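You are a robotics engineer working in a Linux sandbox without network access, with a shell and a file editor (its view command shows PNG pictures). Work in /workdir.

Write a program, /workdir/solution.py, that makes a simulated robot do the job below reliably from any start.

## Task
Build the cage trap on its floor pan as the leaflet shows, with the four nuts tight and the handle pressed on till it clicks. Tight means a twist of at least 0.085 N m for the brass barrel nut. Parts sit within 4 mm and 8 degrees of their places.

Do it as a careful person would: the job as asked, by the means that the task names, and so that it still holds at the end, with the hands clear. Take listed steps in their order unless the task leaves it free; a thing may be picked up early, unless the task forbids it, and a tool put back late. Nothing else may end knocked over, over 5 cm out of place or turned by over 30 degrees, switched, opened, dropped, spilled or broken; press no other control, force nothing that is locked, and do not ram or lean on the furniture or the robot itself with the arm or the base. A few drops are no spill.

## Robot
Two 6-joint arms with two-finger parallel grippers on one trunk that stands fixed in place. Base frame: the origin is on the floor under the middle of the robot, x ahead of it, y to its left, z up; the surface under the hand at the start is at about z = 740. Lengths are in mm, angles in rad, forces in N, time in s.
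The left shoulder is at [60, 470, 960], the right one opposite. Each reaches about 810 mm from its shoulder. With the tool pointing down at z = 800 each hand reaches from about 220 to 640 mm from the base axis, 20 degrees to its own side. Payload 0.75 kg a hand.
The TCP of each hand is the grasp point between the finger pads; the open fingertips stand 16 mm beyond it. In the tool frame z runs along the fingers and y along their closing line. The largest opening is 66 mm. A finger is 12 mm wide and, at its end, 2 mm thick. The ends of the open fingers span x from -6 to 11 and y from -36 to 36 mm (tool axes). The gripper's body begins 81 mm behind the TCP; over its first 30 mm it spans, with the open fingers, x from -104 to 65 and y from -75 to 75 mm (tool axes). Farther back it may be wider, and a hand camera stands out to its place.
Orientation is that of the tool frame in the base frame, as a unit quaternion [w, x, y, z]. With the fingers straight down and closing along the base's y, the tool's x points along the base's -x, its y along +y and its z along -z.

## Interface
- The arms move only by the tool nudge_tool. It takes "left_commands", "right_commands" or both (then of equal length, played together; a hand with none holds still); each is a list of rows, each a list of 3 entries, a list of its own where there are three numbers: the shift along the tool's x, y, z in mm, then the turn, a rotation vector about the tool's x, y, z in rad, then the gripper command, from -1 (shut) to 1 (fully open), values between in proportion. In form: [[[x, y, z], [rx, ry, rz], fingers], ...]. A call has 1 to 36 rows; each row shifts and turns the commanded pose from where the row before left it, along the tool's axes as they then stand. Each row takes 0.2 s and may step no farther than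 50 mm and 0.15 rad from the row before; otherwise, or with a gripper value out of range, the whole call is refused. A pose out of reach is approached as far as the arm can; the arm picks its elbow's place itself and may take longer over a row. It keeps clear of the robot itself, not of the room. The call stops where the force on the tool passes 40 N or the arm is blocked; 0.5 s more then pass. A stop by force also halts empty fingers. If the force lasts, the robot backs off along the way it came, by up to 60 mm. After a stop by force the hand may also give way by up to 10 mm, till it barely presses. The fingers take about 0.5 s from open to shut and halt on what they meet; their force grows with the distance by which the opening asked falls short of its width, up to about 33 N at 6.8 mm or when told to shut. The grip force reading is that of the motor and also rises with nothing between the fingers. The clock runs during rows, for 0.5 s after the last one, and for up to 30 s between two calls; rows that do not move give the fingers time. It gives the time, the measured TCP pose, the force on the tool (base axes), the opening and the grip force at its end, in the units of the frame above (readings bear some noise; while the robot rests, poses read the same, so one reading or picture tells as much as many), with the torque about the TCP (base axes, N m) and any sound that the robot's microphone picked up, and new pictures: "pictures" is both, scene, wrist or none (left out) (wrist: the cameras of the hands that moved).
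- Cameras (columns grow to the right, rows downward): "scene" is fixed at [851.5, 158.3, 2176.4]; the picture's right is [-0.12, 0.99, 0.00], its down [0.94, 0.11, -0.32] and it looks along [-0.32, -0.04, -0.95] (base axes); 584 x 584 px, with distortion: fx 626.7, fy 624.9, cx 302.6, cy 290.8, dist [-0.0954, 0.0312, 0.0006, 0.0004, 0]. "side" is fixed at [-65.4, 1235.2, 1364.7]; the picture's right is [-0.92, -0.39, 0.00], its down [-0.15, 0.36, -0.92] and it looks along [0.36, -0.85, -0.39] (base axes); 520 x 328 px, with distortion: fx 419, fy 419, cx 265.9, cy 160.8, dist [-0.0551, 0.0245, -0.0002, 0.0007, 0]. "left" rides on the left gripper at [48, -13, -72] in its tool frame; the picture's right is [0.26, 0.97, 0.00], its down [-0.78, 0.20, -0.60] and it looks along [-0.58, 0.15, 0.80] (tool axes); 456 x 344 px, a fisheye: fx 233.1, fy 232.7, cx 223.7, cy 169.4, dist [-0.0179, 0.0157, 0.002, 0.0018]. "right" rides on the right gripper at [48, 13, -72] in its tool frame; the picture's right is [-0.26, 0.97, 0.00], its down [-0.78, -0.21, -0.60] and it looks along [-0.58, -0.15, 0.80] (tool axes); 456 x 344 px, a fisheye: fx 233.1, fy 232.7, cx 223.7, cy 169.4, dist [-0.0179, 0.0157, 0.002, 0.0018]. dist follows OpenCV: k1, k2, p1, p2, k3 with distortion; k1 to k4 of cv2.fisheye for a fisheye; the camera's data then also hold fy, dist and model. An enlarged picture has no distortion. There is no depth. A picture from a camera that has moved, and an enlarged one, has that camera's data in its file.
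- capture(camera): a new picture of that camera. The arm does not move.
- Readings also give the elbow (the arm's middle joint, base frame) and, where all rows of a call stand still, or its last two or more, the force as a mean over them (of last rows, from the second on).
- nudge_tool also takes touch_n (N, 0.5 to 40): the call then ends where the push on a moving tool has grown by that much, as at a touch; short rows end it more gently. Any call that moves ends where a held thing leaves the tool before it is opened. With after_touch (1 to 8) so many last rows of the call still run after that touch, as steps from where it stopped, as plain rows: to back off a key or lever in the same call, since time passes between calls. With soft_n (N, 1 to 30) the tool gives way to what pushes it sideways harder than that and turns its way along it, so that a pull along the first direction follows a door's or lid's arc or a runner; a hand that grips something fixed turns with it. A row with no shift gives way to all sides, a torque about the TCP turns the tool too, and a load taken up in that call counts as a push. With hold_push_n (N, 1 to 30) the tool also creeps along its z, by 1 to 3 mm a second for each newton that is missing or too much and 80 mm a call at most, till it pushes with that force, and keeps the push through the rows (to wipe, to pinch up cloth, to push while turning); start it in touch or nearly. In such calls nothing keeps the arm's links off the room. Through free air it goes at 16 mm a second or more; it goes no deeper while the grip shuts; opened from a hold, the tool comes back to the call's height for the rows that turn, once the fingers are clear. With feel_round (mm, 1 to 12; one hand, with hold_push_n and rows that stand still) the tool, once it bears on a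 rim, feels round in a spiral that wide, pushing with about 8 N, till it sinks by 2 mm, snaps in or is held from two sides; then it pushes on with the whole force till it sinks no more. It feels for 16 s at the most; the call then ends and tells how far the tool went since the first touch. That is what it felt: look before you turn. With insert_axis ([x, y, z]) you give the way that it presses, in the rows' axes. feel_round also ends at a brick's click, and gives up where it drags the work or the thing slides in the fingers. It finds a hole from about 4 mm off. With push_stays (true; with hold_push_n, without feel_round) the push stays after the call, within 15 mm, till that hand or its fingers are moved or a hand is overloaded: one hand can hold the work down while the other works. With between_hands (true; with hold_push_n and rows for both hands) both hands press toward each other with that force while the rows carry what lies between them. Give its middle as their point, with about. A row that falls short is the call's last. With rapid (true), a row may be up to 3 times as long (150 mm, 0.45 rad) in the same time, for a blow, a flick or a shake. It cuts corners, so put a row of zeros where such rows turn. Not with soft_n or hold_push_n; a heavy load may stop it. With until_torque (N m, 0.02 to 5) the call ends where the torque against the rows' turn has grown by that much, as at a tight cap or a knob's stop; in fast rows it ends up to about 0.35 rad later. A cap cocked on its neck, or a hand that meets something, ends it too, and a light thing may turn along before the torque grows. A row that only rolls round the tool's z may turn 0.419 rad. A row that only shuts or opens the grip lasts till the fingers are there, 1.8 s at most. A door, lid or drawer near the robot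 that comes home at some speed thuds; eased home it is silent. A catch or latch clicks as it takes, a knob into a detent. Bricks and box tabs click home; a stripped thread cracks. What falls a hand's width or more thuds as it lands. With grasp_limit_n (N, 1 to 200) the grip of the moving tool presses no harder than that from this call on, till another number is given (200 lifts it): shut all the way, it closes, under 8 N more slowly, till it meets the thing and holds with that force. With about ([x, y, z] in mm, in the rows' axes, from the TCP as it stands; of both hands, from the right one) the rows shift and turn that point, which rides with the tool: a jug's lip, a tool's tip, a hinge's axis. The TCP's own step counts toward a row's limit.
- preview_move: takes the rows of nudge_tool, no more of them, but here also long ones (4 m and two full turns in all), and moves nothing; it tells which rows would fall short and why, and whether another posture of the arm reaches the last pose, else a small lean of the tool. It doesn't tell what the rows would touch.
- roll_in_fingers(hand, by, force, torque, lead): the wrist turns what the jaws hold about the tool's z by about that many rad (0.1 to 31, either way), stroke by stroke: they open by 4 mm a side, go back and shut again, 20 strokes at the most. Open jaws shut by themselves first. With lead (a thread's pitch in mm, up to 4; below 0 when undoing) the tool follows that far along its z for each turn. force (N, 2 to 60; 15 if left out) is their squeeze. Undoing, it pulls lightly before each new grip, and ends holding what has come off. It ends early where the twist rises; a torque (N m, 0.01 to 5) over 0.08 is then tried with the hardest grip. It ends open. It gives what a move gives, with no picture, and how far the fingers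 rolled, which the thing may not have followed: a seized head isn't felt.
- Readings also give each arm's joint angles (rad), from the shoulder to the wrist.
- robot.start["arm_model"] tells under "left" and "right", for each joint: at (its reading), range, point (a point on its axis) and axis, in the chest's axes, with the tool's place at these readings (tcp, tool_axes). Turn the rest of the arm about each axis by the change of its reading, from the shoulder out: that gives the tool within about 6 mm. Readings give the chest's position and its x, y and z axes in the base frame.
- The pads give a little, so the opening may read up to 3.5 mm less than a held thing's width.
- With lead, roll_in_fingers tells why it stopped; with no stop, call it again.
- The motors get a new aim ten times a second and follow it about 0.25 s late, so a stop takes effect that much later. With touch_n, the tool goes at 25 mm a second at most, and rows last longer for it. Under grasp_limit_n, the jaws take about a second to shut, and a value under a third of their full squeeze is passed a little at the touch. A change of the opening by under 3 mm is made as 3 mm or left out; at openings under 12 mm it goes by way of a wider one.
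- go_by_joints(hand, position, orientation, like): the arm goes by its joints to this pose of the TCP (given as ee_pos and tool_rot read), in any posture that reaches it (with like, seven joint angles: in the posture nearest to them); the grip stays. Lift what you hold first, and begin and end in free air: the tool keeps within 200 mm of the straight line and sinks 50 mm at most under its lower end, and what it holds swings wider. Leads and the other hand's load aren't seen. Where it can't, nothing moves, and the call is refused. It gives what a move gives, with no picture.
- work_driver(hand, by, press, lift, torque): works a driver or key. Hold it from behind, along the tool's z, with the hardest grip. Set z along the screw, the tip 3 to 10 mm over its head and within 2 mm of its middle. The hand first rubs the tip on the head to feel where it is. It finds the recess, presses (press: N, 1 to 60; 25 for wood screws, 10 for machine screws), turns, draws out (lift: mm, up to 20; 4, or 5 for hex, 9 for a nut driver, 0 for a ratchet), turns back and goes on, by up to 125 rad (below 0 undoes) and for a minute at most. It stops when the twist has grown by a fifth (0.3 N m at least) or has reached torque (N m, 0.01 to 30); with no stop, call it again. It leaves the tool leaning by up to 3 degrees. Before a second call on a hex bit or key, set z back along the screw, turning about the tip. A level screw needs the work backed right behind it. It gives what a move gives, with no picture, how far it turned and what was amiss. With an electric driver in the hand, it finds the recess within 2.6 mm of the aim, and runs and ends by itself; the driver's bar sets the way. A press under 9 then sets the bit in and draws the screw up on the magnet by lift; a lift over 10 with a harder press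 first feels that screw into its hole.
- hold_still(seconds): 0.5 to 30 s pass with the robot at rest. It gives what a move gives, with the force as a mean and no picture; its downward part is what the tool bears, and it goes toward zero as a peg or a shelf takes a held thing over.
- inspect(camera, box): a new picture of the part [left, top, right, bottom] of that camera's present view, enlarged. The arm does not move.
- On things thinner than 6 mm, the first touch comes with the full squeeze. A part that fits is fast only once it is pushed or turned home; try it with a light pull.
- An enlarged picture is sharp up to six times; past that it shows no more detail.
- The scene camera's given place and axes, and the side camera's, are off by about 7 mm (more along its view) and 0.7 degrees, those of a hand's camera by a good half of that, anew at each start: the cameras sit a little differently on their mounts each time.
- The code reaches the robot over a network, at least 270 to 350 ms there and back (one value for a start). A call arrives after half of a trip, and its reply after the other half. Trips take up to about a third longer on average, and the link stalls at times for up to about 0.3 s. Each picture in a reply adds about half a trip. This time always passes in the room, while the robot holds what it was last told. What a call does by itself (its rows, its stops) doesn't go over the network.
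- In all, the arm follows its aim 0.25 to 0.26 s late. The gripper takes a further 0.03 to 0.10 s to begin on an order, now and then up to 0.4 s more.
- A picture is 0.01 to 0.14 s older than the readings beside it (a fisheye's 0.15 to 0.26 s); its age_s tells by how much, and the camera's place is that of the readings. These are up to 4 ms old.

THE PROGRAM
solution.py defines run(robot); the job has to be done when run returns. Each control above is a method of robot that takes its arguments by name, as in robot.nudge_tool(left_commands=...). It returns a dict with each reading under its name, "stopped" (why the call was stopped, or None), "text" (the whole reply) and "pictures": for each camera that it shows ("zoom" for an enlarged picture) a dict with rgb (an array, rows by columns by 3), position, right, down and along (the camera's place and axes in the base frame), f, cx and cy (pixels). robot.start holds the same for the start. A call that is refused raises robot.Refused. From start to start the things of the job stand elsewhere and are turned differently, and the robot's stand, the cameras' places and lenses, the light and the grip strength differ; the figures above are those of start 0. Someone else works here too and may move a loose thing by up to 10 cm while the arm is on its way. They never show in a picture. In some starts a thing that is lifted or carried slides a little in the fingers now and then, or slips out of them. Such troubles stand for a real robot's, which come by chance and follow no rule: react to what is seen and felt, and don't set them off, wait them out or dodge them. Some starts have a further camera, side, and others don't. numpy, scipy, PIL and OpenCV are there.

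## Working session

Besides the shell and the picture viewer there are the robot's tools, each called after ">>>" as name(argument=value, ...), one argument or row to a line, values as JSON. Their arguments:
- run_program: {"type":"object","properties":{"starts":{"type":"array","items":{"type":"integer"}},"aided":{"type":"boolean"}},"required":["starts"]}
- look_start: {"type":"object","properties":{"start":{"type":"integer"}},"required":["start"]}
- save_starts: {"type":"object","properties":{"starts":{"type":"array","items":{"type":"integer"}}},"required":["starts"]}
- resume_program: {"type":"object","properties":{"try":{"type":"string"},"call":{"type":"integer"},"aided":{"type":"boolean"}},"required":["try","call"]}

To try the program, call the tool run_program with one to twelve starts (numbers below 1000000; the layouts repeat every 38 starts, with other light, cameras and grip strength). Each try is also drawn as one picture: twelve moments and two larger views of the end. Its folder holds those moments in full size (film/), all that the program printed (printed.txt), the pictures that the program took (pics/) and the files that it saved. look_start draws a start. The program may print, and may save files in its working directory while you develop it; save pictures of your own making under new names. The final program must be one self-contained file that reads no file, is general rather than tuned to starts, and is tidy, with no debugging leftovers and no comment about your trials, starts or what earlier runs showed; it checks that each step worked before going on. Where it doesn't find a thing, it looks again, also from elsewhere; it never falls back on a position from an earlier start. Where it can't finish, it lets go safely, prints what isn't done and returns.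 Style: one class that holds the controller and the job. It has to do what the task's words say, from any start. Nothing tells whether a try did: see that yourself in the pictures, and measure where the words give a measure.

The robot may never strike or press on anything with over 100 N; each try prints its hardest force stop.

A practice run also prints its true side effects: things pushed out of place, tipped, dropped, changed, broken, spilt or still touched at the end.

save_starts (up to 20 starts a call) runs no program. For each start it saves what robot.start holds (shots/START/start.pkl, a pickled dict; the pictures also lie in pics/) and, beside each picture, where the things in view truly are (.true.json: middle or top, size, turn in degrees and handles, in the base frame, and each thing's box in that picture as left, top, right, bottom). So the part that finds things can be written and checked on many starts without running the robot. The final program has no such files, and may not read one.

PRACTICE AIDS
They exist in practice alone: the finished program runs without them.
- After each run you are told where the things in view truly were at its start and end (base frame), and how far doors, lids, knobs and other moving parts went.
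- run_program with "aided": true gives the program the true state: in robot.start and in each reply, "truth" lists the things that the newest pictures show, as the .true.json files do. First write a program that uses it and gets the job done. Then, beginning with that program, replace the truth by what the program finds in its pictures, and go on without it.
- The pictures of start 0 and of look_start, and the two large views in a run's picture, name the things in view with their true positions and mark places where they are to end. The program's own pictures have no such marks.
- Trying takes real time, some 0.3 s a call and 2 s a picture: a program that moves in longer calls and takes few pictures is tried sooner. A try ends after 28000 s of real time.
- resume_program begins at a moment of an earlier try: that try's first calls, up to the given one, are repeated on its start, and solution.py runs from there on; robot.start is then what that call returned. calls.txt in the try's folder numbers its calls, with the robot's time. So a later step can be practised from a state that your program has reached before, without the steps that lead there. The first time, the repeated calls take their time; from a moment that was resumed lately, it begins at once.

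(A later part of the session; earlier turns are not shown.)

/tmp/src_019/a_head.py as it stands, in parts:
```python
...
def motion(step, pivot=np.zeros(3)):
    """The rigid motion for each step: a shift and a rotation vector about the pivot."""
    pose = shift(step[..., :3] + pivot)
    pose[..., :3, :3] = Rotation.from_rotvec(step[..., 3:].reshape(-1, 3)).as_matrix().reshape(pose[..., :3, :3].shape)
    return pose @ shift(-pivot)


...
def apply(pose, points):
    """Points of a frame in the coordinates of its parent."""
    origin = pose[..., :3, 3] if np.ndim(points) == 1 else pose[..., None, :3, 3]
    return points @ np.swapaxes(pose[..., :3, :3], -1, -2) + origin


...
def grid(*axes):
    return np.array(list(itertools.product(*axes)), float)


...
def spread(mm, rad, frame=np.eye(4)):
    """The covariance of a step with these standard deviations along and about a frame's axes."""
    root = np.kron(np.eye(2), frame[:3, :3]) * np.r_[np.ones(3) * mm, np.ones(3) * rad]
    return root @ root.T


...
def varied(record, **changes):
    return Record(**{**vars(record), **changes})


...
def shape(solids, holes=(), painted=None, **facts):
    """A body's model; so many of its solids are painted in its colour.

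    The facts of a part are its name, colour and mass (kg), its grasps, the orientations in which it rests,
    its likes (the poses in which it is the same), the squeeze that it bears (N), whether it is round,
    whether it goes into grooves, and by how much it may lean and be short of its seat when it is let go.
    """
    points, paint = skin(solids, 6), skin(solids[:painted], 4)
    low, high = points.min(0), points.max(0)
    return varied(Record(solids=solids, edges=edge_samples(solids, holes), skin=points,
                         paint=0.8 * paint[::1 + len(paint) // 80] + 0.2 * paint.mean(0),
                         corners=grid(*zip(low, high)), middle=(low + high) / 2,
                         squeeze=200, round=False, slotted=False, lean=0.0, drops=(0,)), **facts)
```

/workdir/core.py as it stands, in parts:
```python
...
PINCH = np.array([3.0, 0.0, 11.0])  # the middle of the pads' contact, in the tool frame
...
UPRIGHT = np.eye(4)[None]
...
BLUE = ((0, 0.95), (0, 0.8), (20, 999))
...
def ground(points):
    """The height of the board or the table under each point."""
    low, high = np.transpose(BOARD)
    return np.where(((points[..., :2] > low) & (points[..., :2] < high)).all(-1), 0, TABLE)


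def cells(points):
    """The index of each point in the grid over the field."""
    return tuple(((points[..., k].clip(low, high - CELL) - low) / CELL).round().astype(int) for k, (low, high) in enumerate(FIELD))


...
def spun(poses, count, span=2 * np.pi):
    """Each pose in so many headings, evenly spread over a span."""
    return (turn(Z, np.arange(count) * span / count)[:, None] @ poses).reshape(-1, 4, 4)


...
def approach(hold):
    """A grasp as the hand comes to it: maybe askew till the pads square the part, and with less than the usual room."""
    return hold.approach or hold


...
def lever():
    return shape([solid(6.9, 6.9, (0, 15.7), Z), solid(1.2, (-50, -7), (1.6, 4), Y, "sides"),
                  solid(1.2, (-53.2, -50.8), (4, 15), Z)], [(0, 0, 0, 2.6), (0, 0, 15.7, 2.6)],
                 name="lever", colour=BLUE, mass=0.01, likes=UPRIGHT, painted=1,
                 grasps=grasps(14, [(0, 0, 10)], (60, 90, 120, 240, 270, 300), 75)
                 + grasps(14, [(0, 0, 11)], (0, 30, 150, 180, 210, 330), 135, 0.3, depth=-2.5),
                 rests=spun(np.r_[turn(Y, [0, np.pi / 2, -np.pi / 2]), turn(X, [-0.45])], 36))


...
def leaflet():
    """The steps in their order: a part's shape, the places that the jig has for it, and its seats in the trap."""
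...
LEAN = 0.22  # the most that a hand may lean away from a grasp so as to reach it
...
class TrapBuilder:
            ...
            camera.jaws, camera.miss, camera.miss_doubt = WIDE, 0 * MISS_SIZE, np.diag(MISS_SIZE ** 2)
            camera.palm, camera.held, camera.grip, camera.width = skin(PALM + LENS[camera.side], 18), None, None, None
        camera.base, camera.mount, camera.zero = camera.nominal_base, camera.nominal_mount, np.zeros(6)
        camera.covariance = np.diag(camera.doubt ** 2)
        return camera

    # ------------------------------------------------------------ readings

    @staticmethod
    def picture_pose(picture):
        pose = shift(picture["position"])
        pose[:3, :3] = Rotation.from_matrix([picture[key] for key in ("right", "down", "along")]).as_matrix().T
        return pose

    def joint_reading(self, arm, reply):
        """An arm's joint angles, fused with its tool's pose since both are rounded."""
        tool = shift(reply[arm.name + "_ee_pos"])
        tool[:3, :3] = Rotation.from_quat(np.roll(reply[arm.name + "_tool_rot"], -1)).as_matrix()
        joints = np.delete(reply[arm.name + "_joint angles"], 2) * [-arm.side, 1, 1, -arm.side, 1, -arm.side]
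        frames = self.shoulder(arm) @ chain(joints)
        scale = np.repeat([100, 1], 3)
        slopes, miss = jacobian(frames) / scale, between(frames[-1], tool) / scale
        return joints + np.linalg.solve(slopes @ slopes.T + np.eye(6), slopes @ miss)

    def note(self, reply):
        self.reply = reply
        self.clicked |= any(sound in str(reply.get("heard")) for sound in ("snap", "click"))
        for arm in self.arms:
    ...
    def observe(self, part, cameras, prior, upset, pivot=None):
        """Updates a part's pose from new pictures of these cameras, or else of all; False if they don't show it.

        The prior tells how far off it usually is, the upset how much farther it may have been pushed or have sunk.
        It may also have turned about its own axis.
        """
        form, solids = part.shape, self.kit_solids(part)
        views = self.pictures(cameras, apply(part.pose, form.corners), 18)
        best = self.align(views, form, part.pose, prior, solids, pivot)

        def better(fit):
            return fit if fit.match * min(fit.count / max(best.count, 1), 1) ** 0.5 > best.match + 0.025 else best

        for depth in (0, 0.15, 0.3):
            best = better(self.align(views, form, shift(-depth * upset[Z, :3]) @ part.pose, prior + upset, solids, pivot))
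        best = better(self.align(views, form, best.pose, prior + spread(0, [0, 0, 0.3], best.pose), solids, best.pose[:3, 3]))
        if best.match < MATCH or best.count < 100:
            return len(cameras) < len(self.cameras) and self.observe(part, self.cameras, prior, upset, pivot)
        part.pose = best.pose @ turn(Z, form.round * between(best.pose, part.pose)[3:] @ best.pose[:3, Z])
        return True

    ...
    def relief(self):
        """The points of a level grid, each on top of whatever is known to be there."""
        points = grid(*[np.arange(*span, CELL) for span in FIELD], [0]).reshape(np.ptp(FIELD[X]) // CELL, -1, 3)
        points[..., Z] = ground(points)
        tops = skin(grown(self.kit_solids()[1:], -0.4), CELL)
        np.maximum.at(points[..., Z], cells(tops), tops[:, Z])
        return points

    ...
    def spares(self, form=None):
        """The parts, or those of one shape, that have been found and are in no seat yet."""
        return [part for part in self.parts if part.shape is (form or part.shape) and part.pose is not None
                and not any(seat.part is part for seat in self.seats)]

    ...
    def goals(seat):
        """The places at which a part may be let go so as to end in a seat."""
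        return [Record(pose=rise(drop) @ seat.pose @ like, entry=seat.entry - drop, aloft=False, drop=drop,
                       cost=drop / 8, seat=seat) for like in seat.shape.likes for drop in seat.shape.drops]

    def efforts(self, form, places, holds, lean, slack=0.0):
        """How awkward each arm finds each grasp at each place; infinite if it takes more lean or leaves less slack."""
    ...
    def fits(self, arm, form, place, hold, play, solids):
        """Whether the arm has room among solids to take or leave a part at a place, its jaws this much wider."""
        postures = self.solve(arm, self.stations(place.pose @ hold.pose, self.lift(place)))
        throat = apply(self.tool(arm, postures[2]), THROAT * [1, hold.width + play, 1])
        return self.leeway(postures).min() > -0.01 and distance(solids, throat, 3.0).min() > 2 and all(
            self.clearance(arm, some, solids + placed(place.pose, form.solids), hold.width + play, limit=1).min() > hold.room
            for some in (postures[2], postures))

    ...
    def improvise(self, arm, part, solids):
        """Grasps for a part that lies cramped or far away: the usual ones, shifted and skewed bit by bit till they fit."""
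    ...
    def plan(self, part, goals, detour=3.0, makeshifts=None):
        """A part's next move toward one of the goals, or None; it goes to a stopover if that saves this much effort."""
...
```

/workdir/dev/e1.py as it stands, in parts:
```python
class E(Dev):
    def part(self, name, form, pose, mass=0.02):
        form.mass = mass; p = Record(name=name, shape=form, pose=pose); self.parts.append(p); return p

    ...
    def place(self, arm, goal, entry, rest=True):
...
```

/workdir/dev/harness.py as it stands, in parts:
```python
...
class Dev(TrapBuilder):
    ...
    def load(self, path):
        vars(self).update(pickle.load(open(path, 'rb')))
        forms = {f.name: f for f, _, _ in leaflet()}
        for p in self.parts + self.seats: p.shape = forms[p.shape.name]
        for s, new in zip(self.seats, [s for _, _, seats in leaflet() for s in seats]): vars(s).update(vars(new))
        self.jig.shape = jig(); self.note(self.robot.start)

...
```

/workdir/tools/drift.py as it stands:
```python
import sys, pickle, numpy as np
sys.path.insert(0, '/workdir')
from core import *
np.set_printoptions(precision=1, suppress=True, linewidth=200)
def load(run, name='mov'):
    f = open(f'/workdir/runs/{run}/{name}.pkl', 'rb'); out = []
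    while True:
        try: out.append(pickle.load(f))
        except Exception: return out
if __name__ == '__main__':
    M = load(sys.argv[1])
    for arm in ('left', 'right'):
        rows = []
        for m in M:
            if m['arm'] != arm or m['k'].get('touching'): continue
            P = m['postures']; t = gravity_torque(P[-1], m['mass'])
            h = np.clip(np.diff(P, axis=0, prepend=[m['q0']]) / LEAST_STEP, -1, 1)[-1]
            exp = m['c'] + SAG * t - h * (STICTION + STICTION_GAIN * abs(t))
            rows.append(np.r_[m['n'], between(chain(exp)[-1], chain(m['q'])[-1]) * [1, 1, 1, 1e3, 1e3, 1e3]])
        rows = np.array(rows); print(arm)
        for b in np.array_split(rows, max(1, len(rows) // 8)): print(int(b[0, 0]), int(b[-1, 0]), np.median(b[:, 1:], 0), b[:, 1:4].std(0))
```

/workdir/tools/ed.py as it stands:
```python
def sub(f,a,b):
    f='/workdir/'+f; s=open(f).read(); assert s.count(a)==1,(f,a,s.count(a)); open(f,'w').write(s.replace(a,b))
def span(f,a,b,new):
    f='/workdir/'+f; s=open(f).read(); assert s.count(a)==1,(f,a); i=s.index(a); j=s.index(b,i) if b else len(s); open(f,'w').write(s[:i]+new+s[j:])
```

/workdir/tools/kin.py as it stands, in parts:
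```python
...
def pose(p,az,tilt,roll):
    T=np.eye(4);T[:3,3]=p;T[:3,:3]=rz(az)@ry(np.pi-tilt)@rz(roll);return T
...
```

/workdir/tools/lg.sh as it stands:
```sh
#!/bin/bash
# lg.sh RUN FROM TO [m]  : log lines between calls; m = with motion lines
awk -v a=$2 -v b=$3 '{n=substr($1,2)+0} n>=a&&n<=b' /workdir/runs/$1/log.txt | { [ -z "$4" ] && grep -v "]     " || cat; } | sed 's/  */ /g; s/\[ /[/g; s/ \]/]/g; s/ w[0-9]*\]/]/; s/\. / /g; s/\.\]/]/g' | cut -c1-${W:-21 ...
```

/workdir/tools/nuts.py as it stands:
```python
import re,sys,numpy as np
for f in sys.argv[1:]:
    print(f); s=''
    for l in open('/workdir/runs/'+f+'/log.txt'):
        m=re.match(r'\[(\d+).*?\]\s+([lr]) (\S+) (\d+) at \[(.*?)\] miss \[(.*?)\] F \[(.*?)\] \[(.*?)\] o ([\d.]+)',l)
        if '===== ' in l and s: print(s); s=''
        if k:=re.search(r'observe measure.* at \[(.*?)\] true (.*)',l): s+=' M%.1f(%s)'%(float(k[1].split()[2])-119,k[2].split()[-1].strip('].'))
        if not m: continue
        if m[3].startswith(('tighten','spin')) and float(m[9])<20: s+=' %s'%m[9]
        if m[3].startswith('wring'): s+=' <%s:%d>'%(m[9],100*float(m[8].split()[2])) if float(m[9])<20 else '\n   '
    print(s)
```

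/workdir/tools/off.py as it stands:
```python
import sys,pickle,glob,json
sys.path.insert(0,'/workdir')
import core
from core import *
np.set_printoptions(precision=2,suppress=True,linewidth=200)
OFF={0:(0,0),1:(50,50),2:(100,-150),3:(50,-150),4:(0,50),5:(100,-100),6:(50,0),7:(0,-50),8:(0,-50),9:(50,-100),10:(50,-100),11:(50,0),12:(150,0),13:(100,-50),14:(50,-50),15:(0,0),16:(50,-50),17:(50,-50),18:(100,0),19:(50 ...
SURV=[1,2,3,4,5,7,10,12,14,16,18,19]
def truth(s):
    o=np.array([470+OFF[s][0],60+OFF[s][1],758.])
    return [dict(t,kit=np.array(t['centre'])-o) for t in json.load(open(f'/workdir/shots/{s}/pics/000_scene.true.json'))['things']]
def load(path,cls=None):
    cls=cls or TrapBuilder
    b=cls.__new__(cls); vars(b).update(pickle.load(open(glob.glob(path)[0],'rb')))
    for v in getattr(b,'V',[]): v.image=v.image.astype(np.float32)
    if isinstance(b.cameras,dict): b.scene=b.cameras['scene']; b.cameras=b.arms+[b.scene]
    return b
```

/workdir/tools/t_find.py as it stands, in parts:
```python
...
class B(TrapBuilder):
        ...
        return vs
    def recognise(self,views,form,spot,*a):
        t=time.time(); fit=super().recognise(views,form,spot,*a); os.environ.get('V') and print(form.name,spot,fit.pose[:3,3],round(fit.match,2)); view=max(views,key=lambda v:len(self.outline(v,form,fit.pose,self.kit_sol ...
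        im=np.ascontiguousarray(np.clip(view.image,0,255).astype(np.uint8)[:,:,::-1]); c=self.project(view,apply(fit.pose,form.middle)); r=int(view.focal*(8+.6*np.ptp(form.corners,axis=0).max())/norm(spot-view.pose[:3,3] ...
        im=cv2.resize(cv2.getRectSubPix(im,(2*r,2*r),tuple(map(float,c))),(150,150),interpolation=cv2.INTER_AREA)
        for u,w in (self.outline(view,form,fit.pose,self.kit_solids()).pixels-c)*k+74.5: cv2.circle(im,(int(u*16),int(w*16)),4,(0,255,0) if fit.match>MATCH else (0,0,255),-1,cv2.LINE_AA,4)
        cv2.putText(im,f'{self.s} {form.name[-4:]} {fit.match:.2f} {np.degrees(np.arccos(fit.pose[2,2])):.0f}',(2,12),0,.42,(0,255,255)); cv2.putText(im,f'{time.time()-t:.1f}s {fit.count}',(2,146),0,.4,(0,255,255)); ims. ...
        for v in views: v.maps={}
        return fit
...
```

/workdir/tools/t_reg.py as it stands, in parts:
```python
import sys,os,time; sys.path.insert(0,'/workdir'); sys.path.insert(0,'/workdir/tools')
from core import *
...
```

View /workdir/v/a.png

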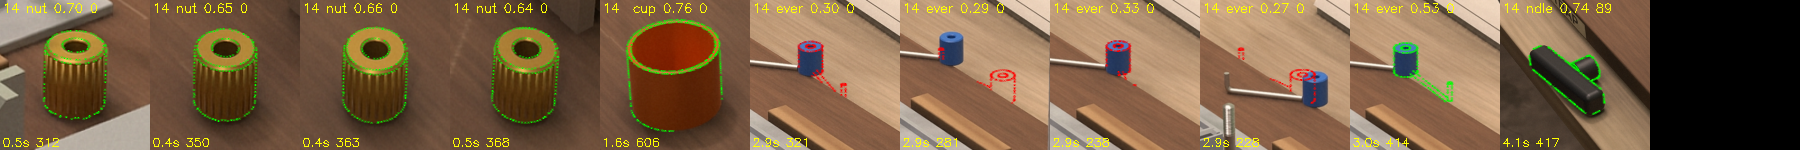

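```bash
cd /workdir && cat > /tmp/e.py <<'EOF'
import sys; sys.path.insert(0,'/workdir/tools')
from ed import *
B,C,D,E,F,G,H=['src/'+n+'.py' for n in 'b_kit c_motion d_vision e_calib f_find g_plan h_job'.split()]
span(F,"    @staticmethod\n    def landings(","    def recognise(",'''    @staticmethod
    def landings(relief, points, pivot, offsets):
        """The motions that shift a body by each offset and let it sink onto the relief: level, and tipped if it may tip."""
        points = points[np.argsort(points[:, Z])[:len(points) // 2:1 + len(points) // 100]]
        under, slopes = points + offsets[:, None], grid(*[np.array([0, 1, -1, 2, -2, 3, -3]) / 10] * 2)
        floors = np.maximum(relief[..., Z][cells(under)] - points[:, Z], ground(under) - points[0, Z])
        lifts = (np.float32(floors[:, None]) - np.float32(slopes @ (points - pivot)[:, :2].T)).max(2)
        heights = lifts + 3 * norm(slopes, axis=1)
        k, tip = np.nonzero((heights == heights.min(1, keepdims=True)) | ~slopes.any(1))
        return motion(np.c_[offsets[k, :2], lifts[k, tip], slopes[tip, Y], -slopes[tip, X], 0 * k], pivot)

''')
sub(F,'''        best = better(self.align(views, form, best.pose, prior + spread(0, [0, 0, 0.3], best.pose), solids, best.pose[:3, 3]))
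''','''        for pose in best.pose @ spun(UPRIGHT, form.headings):
            best = better(self.align(views, form, pose, prior + spread(0, [0, 0, 0.25], pose), solids, pose[:3, 3]))
''')
sub(B,'''name="lever", colour=BLUE, mass=0.01, likes=UPRIGHT, painted=1,''','''name="lever", colour=BLUE, mass=0.01, likes=UPRIGHT, painted=1, headings=10,''')
sub('src/a_head.py',"squeeze=200, round=False,","squeeze=200, headings=1, round=False,")
sub('src/a_head.py',"the squeeze that it bears (N), whether it is round,\n   ","the squeeze that it bears (N), in how many headings a fit tries it,\n    whether it is round,")
EOF
python3 /tmp/e.py && python3 tools/build.py && OMP_NUM_THREADS=1 python3 tools/t_find.py 14 10 16 19 & 
cd /workdir; cat > tools/t_obs.py <<'EOF'
"""Replays logged observations with the present code. args: run name-filter [who] [from to]"""
from off import *
import time
from drift import load as stream
def views_of(o):
    return [varied(v, image=cv2.imdecode(v.image, 1).astype(np.float32), maps={}) for v in o['views']]
class B(TrapBuilder):
    def __init__(s): s.random=np.random.default_rng(0); s.cameras=[]
    def pictures(s,*a): return views_of(s.o)
    def kit_solids(s,*a): return s.o['solids']
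    def align(s,*a,**k): f=super().align(*a,**k); s.fits.append(f); return f
F={f.name:f for f,_,_ in leaflet()}
if __name__=='__main__':
    b=B(); a=sys.argv[1:]+['','',0,9999][len(sys.argv)-2:]
    for o in stream(a[0],'obs'):
        if a[1] in o['name'] and a[2] in o['who'] and int(a[3])<=o['n']<=int(a[4]):
            b.o=o; b.fits=[]; p=Record(shape=F[o['name']],pose=o['before']); t=time.time(); ok=b.observe(p,[1],*o['args']); m=lambda T:apply(T,p.shape.middle)
            print(o['n'],o['who'],o['name'],ok,'%.2f'%max(f.match for f in b.fits),'vs old',(m(p.pose)-m(o['after'])).round(1),'vs true',None if o['true'] is None else (m(p.pose)-o['true']).round(1),'%.1fs'%(time.time()-t))
EOF
sleep 3; OMP_NUM_THREADS=1 python3 tools/t_obs.py 019_start1 lever "" 869 930; wait
```

```text
869 gauge lever True 0.65 vs old [-0.   0.2  2.5] vs true [ 0.2 -0.5 -1.7] 1.1s
877 put lever True 0.63 vs old [-0. -0.  0.] vs true [ 0.5  0.1 -0.5] 1.1s
879 locate lever True 0.69 vs old [-0.  0.  0.] vs true [ 0.6  0.3 -0.5] 0.6s
888 gauge lever True 0.67 vs old [ 9.1  2.4 -1.8] vs true [ 0.5  1.4 -1.8] 1.1s
893 gauge lever True 0.67 vs old [ 9.3  3.2 -3.2] vs true [ 0.6  0.5 -2.1] 1.0s
903 observe lever True 0.53 vs old [ 7.7  3.  -3.2] vs true [-0.8 -0.6 -0.1] 1.8s
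903 gauge lever True 0.54 vs old [ 7.7  3.  -3.2] vs true [-0.7 -0.6 -0.1] 1.6s
907 gauge lever True 0.59 vs old [ 9.3  2.4 -0.5] vs true [ 0.5 -0.2  0.9] 1.0s
916 gauge lever True 0.53 vs old [ 9.5  2.3 -0.6] vs true [ 1.  -0.8  1. ] 1.2s
920 gauge lever True 0.58 vs old [ 9.1  2.7 -2.3] vs true [ 1.   0.1 -0.8] 1.1s
924 gauge lever True 0.57 vs old [ 9.5  2.7 -1.6] vs true [ 0.7 -0.2  0.6] 1.1s
928 gauge lever True 0.54 vs old [10.6  2.5 -0.3] vs true [ 1.4 -0.5  1.5] 1.1s
14 29.5 missing [] err cup 1.0 lever 1.8 nut 0.7 nut 0.5 nut 0.2 | vs old 0.4 0.6 0.5 0.6 0.2 0.8 0.1 11
10 13.4 missing [] err cup 0.4 lever 2.1 nut 0.2 nut 0.2 nut 1.4 | vs old 1.2 1.4 1.5 1.2 0.3 2.4 0.0 18
16 13.5 missing [] err cup 0.5 lever 0.7 nut 0.4 nut 0.3 nut 0.3 | vs old 0.2 0.1 0.2 0.1 0.5 2.8 0.1 25
19 13.9 missing [] err cup 0.5 lever 0.5 nut 0.9 nut 0.2 nut 0.3 | vs old 0.9 0.2 0.3 0.2 0.4 0.5 0.0 32
```

```bash
cd /workdir && export OMP_NUM_THREADS=1; (python3 tools/mock.py 1 2 4 7 > /tmp/a.txt 2>&1 &  python3 tools/mock.py 10 14 16 19 > /tmp/b.txt 2>&1; wait); cat /tmp/a.txt /tmp/b.txt | grep -v "^Trying" | cut -c1-700
```

```text
1 (50, 50) OK sim 997 calls 434 pics 152 cpu 24 plan 18 route 3  |trea L |cup L |guar L |post Ldown~0.10/0.0[lever] Rdown L,  Rdown L,  L,  R |pane L,  L |pane L |roof Rair L |nut L~0.03/0.0 (l5.2/0),  R (l1.3/45),  Rdown L (l5.2/0),  R (l2.0/23) |hand Rair L3.0 |leve L |shut L
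2 (100, -150) OK sim 977 calls 416 pics 141 cpu 13 plan 7 route 3  |trea R |cup R |guar Lair R |post Rdown L,  R,  R,  R |pane Lair R16,  L8 |pane L8 |roof R |nut R (l0.9/45),  R (r2.1/30),  R (l2.1/38),  R (r5.2/0) |hand Rair L3.0 |leve R |shut Lair R
4 (0, 50) OK sim 924 calls 403 pics 140 cpu 35 plan 30 route 2  |trea L |cup L |guar L |post L,  R,  L,  R |pane L,  L |pane L |roof Rair L |nut L (l5.2/0),  R (r2.0/45),  Rdown L (l5.2/0),  L~0.06/-0.4 (l2.4/8) |hand R3.0 |leve Rdown2~0.03/0.0 R |shut L
7 (0, -50) OK sim 917 calls 402 pics 140 cpu 15 plan 9 route 2  |trea L |cup Ldown L |guar L |post Rdown L,  R,  R,  R |pane L,  L |pane L |roof R |nut R (l5.2/0),  R (r2.1/8),  R (l5.2/0),  R (r5.2/0) |hand R3.0 |leve R |shut Lair R
10 (50, -100) OK sim 1073 calls 449 pics 154 cpu 35 plan 17 route 3  |trea R |cup R |guar L |post Rair~0.12/0.0[handle] Ldown[handle] Rdown L,  R,  R,  R |pane Lair R,  L |pane L |roof R |nut R (l2.0/45),  R (r2.2/15),  R (l5.2/0),  R (r5.2/0) |hand R3.0 |leve ERR[no way lever]+++++ Rdown2~0.15/0.0 Rdown R |shut Lair R
14 (50, -50) OK sim 995 calls 429 pics 147 cpu 22 plan 14 route 4  |trea L3 |cup R |guar L |post Ldown~0.16/-3.5[lever] Rdown L,  R,  R,  R |pane L8,  L |pane L |roof R |nut Rdown L (l2.0/23),  R (r2.0/23),  R (l5.2/0),  R (r5.2/0) |hand Rair L3.0 |leve R |shut Lair R
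16 (50, -50) OK sim 1066 calls 453 pics 157 cpu 28 plan 21 route 3  |trea L3 |cup R |guar L |post Rair~0.50/-3.7[handle] Ldown[handle] Ldown~0.20/0.0[lever] Rdown L,  R,  R,  R |pane L8,  L |pane L |roof R |nut Rdown L (l2.1/30),  R (r2.1/30),  R (l5.2/0),  R (r5.2/0) |hand L3.0 |leve Ldown R |shut Lair R
19 (50, -150) OK sim 994 calls 424 pics 142 cpu 16 plan 8 route 4  |trea R |cup R |guar L |post Rdown L10,  R,  R,  R |pane Lair R,  L |pane L |roof R |nut Rdown2~0.19/0.0 R (l1.6/45),  R (r5.2/0),  R (l2.5/30),  R (r5.2/0) |hand R3.0 |leve R |shut Lair R
```

```bash
cd /workdir && export OMP_NUM_THREADS=1; WHY=1 DUMP=/tmp/dump.pkl python3 tools/mock.py 10 2>&1 | grep -v "^Trying" | cut -c1-300; cat > /tmp/w.py <<'EOF'
import sys; sys.path.insert(0,'/workdir/tools')
from mock import *
b,_=pickle.load(open('/tmp/dump.pkl','rb'))
seat=next(s for s in b.seats if not s.done); part=b.spares(seat.shape)[0]; solids=b.kit_solids(part)+b.scenery
for arm in b.arms:
    hs=b.improvise(arm,part,solids)
    e=b.efforts(part.shape,[part],[h.approach for h in hs],LEAN)[int(arm is b.arms[1]),0]
    for h,c in zip(hs,e):
        if np.isfinite(c): print(arm.name,round(c,1),round(h.approach.room,1),b.fits(arm,part.shape,part,h.approach,7,solids),'pinch',apply(h.pose,PINCH),'z',h.pose[:3,2],'y',h.pose[:3,1],'world z',(part.pose@h.pose)[:3,2])
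EOF
python3 /tmp/w.py
```

```text
WHY lever [-221.01  -26.93  -12.77] z [-0.99 -0.12  0.04] y [-0.11  0.99  0.11]
   reachable 117 min shortfall [np.float64(-135.0), np.float64(-244.0)]
      ((-0.0, (0.1, 2, array([ 9.4 , 14.38, 12.  ]), array([-223.9 ,  -41.82,  -12.63])), 0.55), 1, array([-0.05,  0.1 , -0.99]), array([ 2.5, -0. , 11. ]))
      ((-0.0, (0.6, 2, array([  8.5, -12.5,  16. ]), array([-235.8 ,  -40.82,  -16.62])), 0.43), 1, array([ 0.08,  0.12, -0.99]), array([ 2.48,  0.  , 11.33]))
   reachable 146 min shortfall [np.float64(-60.0), np.float64(-193.0)]
      ((1.0, (2.5, 2, array([  8.5, -10.5,  16. ]), array([  7.51, -59.99, 114.28])), 0.54), 1, array([ 0.19,  0.33, -0.92]), array([ 0.,  0., 10.]))
      ((1.0, (2.8, 2, array([  4.83, -10.5 ,  16.  ]), array([  8.85, -57.66, 115.7 ])), 0.44), 1, array([ 0.13,  0.22, -0.97]), array([ 0.,  0., 10.]))
Traceback (most recent call last):
  File "/workdir/core.py", line 1746, in assemble
    self.advance(seat)
    ~~~~~~~~~~~~^^^^^^
  File "/workdir/core.py", line 1721, in advance
    self.carry(self.next_move(seat))
               ~~~~~~~~~~~~~~^^^^^^
  File "/workdir/tools/mock.py", line 36, in next_move
    t=time.process_time(); m=super().next_move(seat); self.tplan+=time.process_time()-t; part=m.part
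                             ~~~~~~~~~~~~~~~~~^^^^^^
  File "/workdir/core.py", line 1713, in next_move
    raise RuntimeError(f"there is no way to bring the {seat.shape.name} to its place")
RuntimeError: there is no way to bring the lever to its place

During handling of the above exception, another exception occurred:

Traceback (most recent call last):
  File "/workdir/tools/mock.py", line 111, in <module>
    v=[int(x) for x in a.split(',')]; trial(v[0],v[1:] or None)
                                      ~~~~~^^^^^^^^^^^^^^^^^^^^
  File "/workdir/tools/mock.py", line 103, in trial
    try: b.assemble(); break
         ~~~~~~~~~~^^
  File "/workdir/core.py", line 1752, in assemble
    self.recover()
    ~~~~~~~~~~~~^^
  File "/workdir/tools/mock.py", line 57, in recover
    pickle.dump((self,dict(tb.tb_frame.f_locals)),open(os.environ['DUMP'],'wb')); sys.exit()
    ~~~~~~~~~~~^^^^^^^^^^^^^^^^^^^^^^^^^^^^^^^^^^^^^^^^^^^^^^^^^^^^^^^^^^^^^^^^^
TypeError: cannot pickle 'generator' objectTraceback (most recent call last):
  File "/tmp/w.py", line 3, in <module>
    b,_=pickle.load(open('/tmp/dump.pkl','rb'))
        ~~~~~~~~~~~^^^^^^^^^^^^^^^^^^^^^^^^^^^^
EOFError: Ran out of input
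```

```bash
cd /workdir && export OMP_NUM_THREADS=1; sed -i 's/pickle.dump((self,dict(tb.tb_frame.f_locals))/pickle.dump((self,{k:v for k,v in tb.tb_frame.f_locals.items() if isinstance(v,(np.ndarray,Record,float,int))})/' tools/mock.py; DUMP=/tmp/dump.pkl python3 tools/mock.py 10 >/dev/null 2>&1; cat >> /tmp/w.py <<'EOF'
for k in range(6):
    t=time.time(); m=b.plan(part,b.goals(seat)); print(m and (m.arm.name,m.place.aloft,m.place.drop,m.place.pose[:3,3]),round(time.time()-t,1))
EOF
python3 /tmp/w.py
```

```text
left 1.7 0.0 True pinch [ 2.52  0.   11.49] z [-0.99  0.   -0.12] y [0. 1. 0.] world z [ 0.07  0.11 -0.99]
left 2.1 0.0 True pinch [ 2.5 -0.  11.6] z [-1.    0.    0.02] y [-0. -1.  0.] world z [-0.08  0.1  -0.99]
left 2.0 0.0 True pinch [ 2.6  -0.   11.89] z [-0.99  0.   -0.13] y [-0. -1.  0.] world z [ 0.08  0.12 -0.99]
left 2.3 0.0 True pinch [ 3.56  0.   11.29] z [-1.    0.   -0.02] y [0. 1. 0.] world z [-0.03  0.1  -0.99]
left 1.9 0.0 True pinch [ 3.36  0.   11.97] z [-0.95  0.   -0.31] y [0. 1. 0.] world z [ 0.26  0.13 -0.96]
left 2.7 0.0 True pinch [ 3.2   1.85 11.83] z [-0.86 -0.5  -0.09] y [-0.5   0.87  0.  ] world z [ 0.1  -0.39 -0.91]
left 3.1 0.0 True pinch [ 4.09  2.36 11.18] z [-0.86 -0.5   0.08] y [ 0.5  -0.87  0.  ] world z [-0.07 -0.41 -0.91]
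left 4.2 0.0 True pinch [ 4.41 -0.   12.44] z [-0.98  0.    0.21] y [-0. -1.  0.] world z [-0.26  0.07 -0.96]
right 1.0 0.0 True pinch [ 2.91 -0.   11.39] z [-0.99  0.   -0.11] y [-0. -1.  0.] world z [ 0.06  0.11 -0.99]
right 1.2 0.0 True pinch [ 2.11  0.   12.23] z [-0.99  0.   -0.14] y [0. 1. 0.] world z [ 0.09  0.12 -0.99]
right 1.0 0.0 True pinch [ 2.51 -0.   10.94] z [-1.    0.   -0.02] y [-0. -1.  0.] world z [-0.03  0.1  -0.99]
right 1.2 0.0 True pinch [ 3.2   0.   11.19] z [-1.  0.  0.] y [0. 1. 0.] world z [-0.06  0.1  -0.99]
right 1.2 0.0 True pinch [ 2.8  -0.   11.53] z [-0.99  0.    0.11] y [-0. -1.  0.] world z [-0.17  0.09 -0.98]
right 1.8 0.0 True pinch [ 3.09  0.   13.03] z [-0.94  0.   -0.33] y [0. 1. 0.] world z [ 0.28  0.13 -0.95]
right 1.9 0.0 True pinch [ 3.5  -0.   10.61] z [-0.94  0.    0.34] y [-0. -1.  0.] world z [-0.38  0.06 -0.92]
right 1.9 0.0 True pinch [ 4.01 -0.   10.46] z [-0.97  0.    0.26] y [-0. -1.  0.] world z [-0.31  0.07 -0.95]
None 0.8
None 0.8
None 0.8
None 0.8
None 0.9
None 0.8
```

```bash
cd /workdir && python3 tools/nuts.py 019_start1 | cut -c1-200 | head -40;  W=150 tools/lg.sh 019_start1 412 773 | grep "measure\|=====\|RECOV" | awk '{print $1,$2,$4,$(NF-4),$NF}' | paste - - - -
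```

```text
019_start1
 M5.1(124) M2.9(122) M1.0(120) M0.1(119) <12.2:6> <12.2:10> <12.2:17> <12.2:17> <12.2:24> <12.5:22> <12.5:16>
   
 M4.6(124) M2.9(122) M1.2(121) M0.4(119) <12.5:7> <12.5:4> <12.5:6> <12.5:8> <12.5:3> <12.5:0> <12.5:3>
    M0.1(119) <12.2:17> <12.2:19> <12.2:21> <12.2:19> <12.5:14> <12.9:16> <12.9:7>
   
 M5.4(119) M3.4(119) M2.3(119) M0.6(119) M0.9(119) <12.9:8> <12.5:2> <12.2:-1> <12.2:9> <12.2:13> <12.2:13> <12.2:21>
   
 M5.1(124) M3.0(122) M1.0(120) M0.2(119) <12.5:4> <12.2:12> <12.2:14> <12.2:16> <12.2:21> <12.2:18> <12.2:26>
   

[412 t727] nut ===== 115.8]	[438 t782] measure 124.1] 124]	[444 t809] measure 121.9] 122]	[449 t835] measure 120] 120]
[453 t852] measure 119.1] 119]	[464 t869] nut ===== 115.8]	[494 t924] measure 123.6] 124]	[508 t999] measure 121.9] 122]
[517 t1069] measure 120.2] 121]	[524 t1121] measure 119.4] 119]	[542 t1163] measure 119.1] 119]	[555 t1182] nut ===== 115.8]
[561 t1188] RuntimeError: is was	[644 t1288] measure 124.4] 119]	[651 t1315] measure 122.4] 119]	[657 t1339] measure 121.3] 119]
[663 t1365] measure 119.6] 119]	[667 t1375] measure 119.9] 119]	[679 t1393] nut ===== 115.8]	[737 t1461] measure 124.1] 124]
[746 t1516] measure 122] 122]	[755 t1572] measure 120] 120]	[762 t1604] measure 119.2] 119]	[773 t1620] handle ===== 128]
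```

```bash
cd /workdir && wc -l src/*.py dev/*.py
```

```text
   216 src/a_head.py
   310 src/b_kit.py
   302 src/c_motion.py
   201 src/d_vision.py
    65 src/e_calib.py
   160 src/f_find.py
   180 src/g_plan.py
   341 src/h_job.py
    60 dev/click.py
   111 dev/e1.py
    14 dev/e2.py
    30 dev/e3.py
    21 dev/e4.py
    22 dev/e5.py
   130 dev/harness.py
     7 dev/job.py
  2170 total
```

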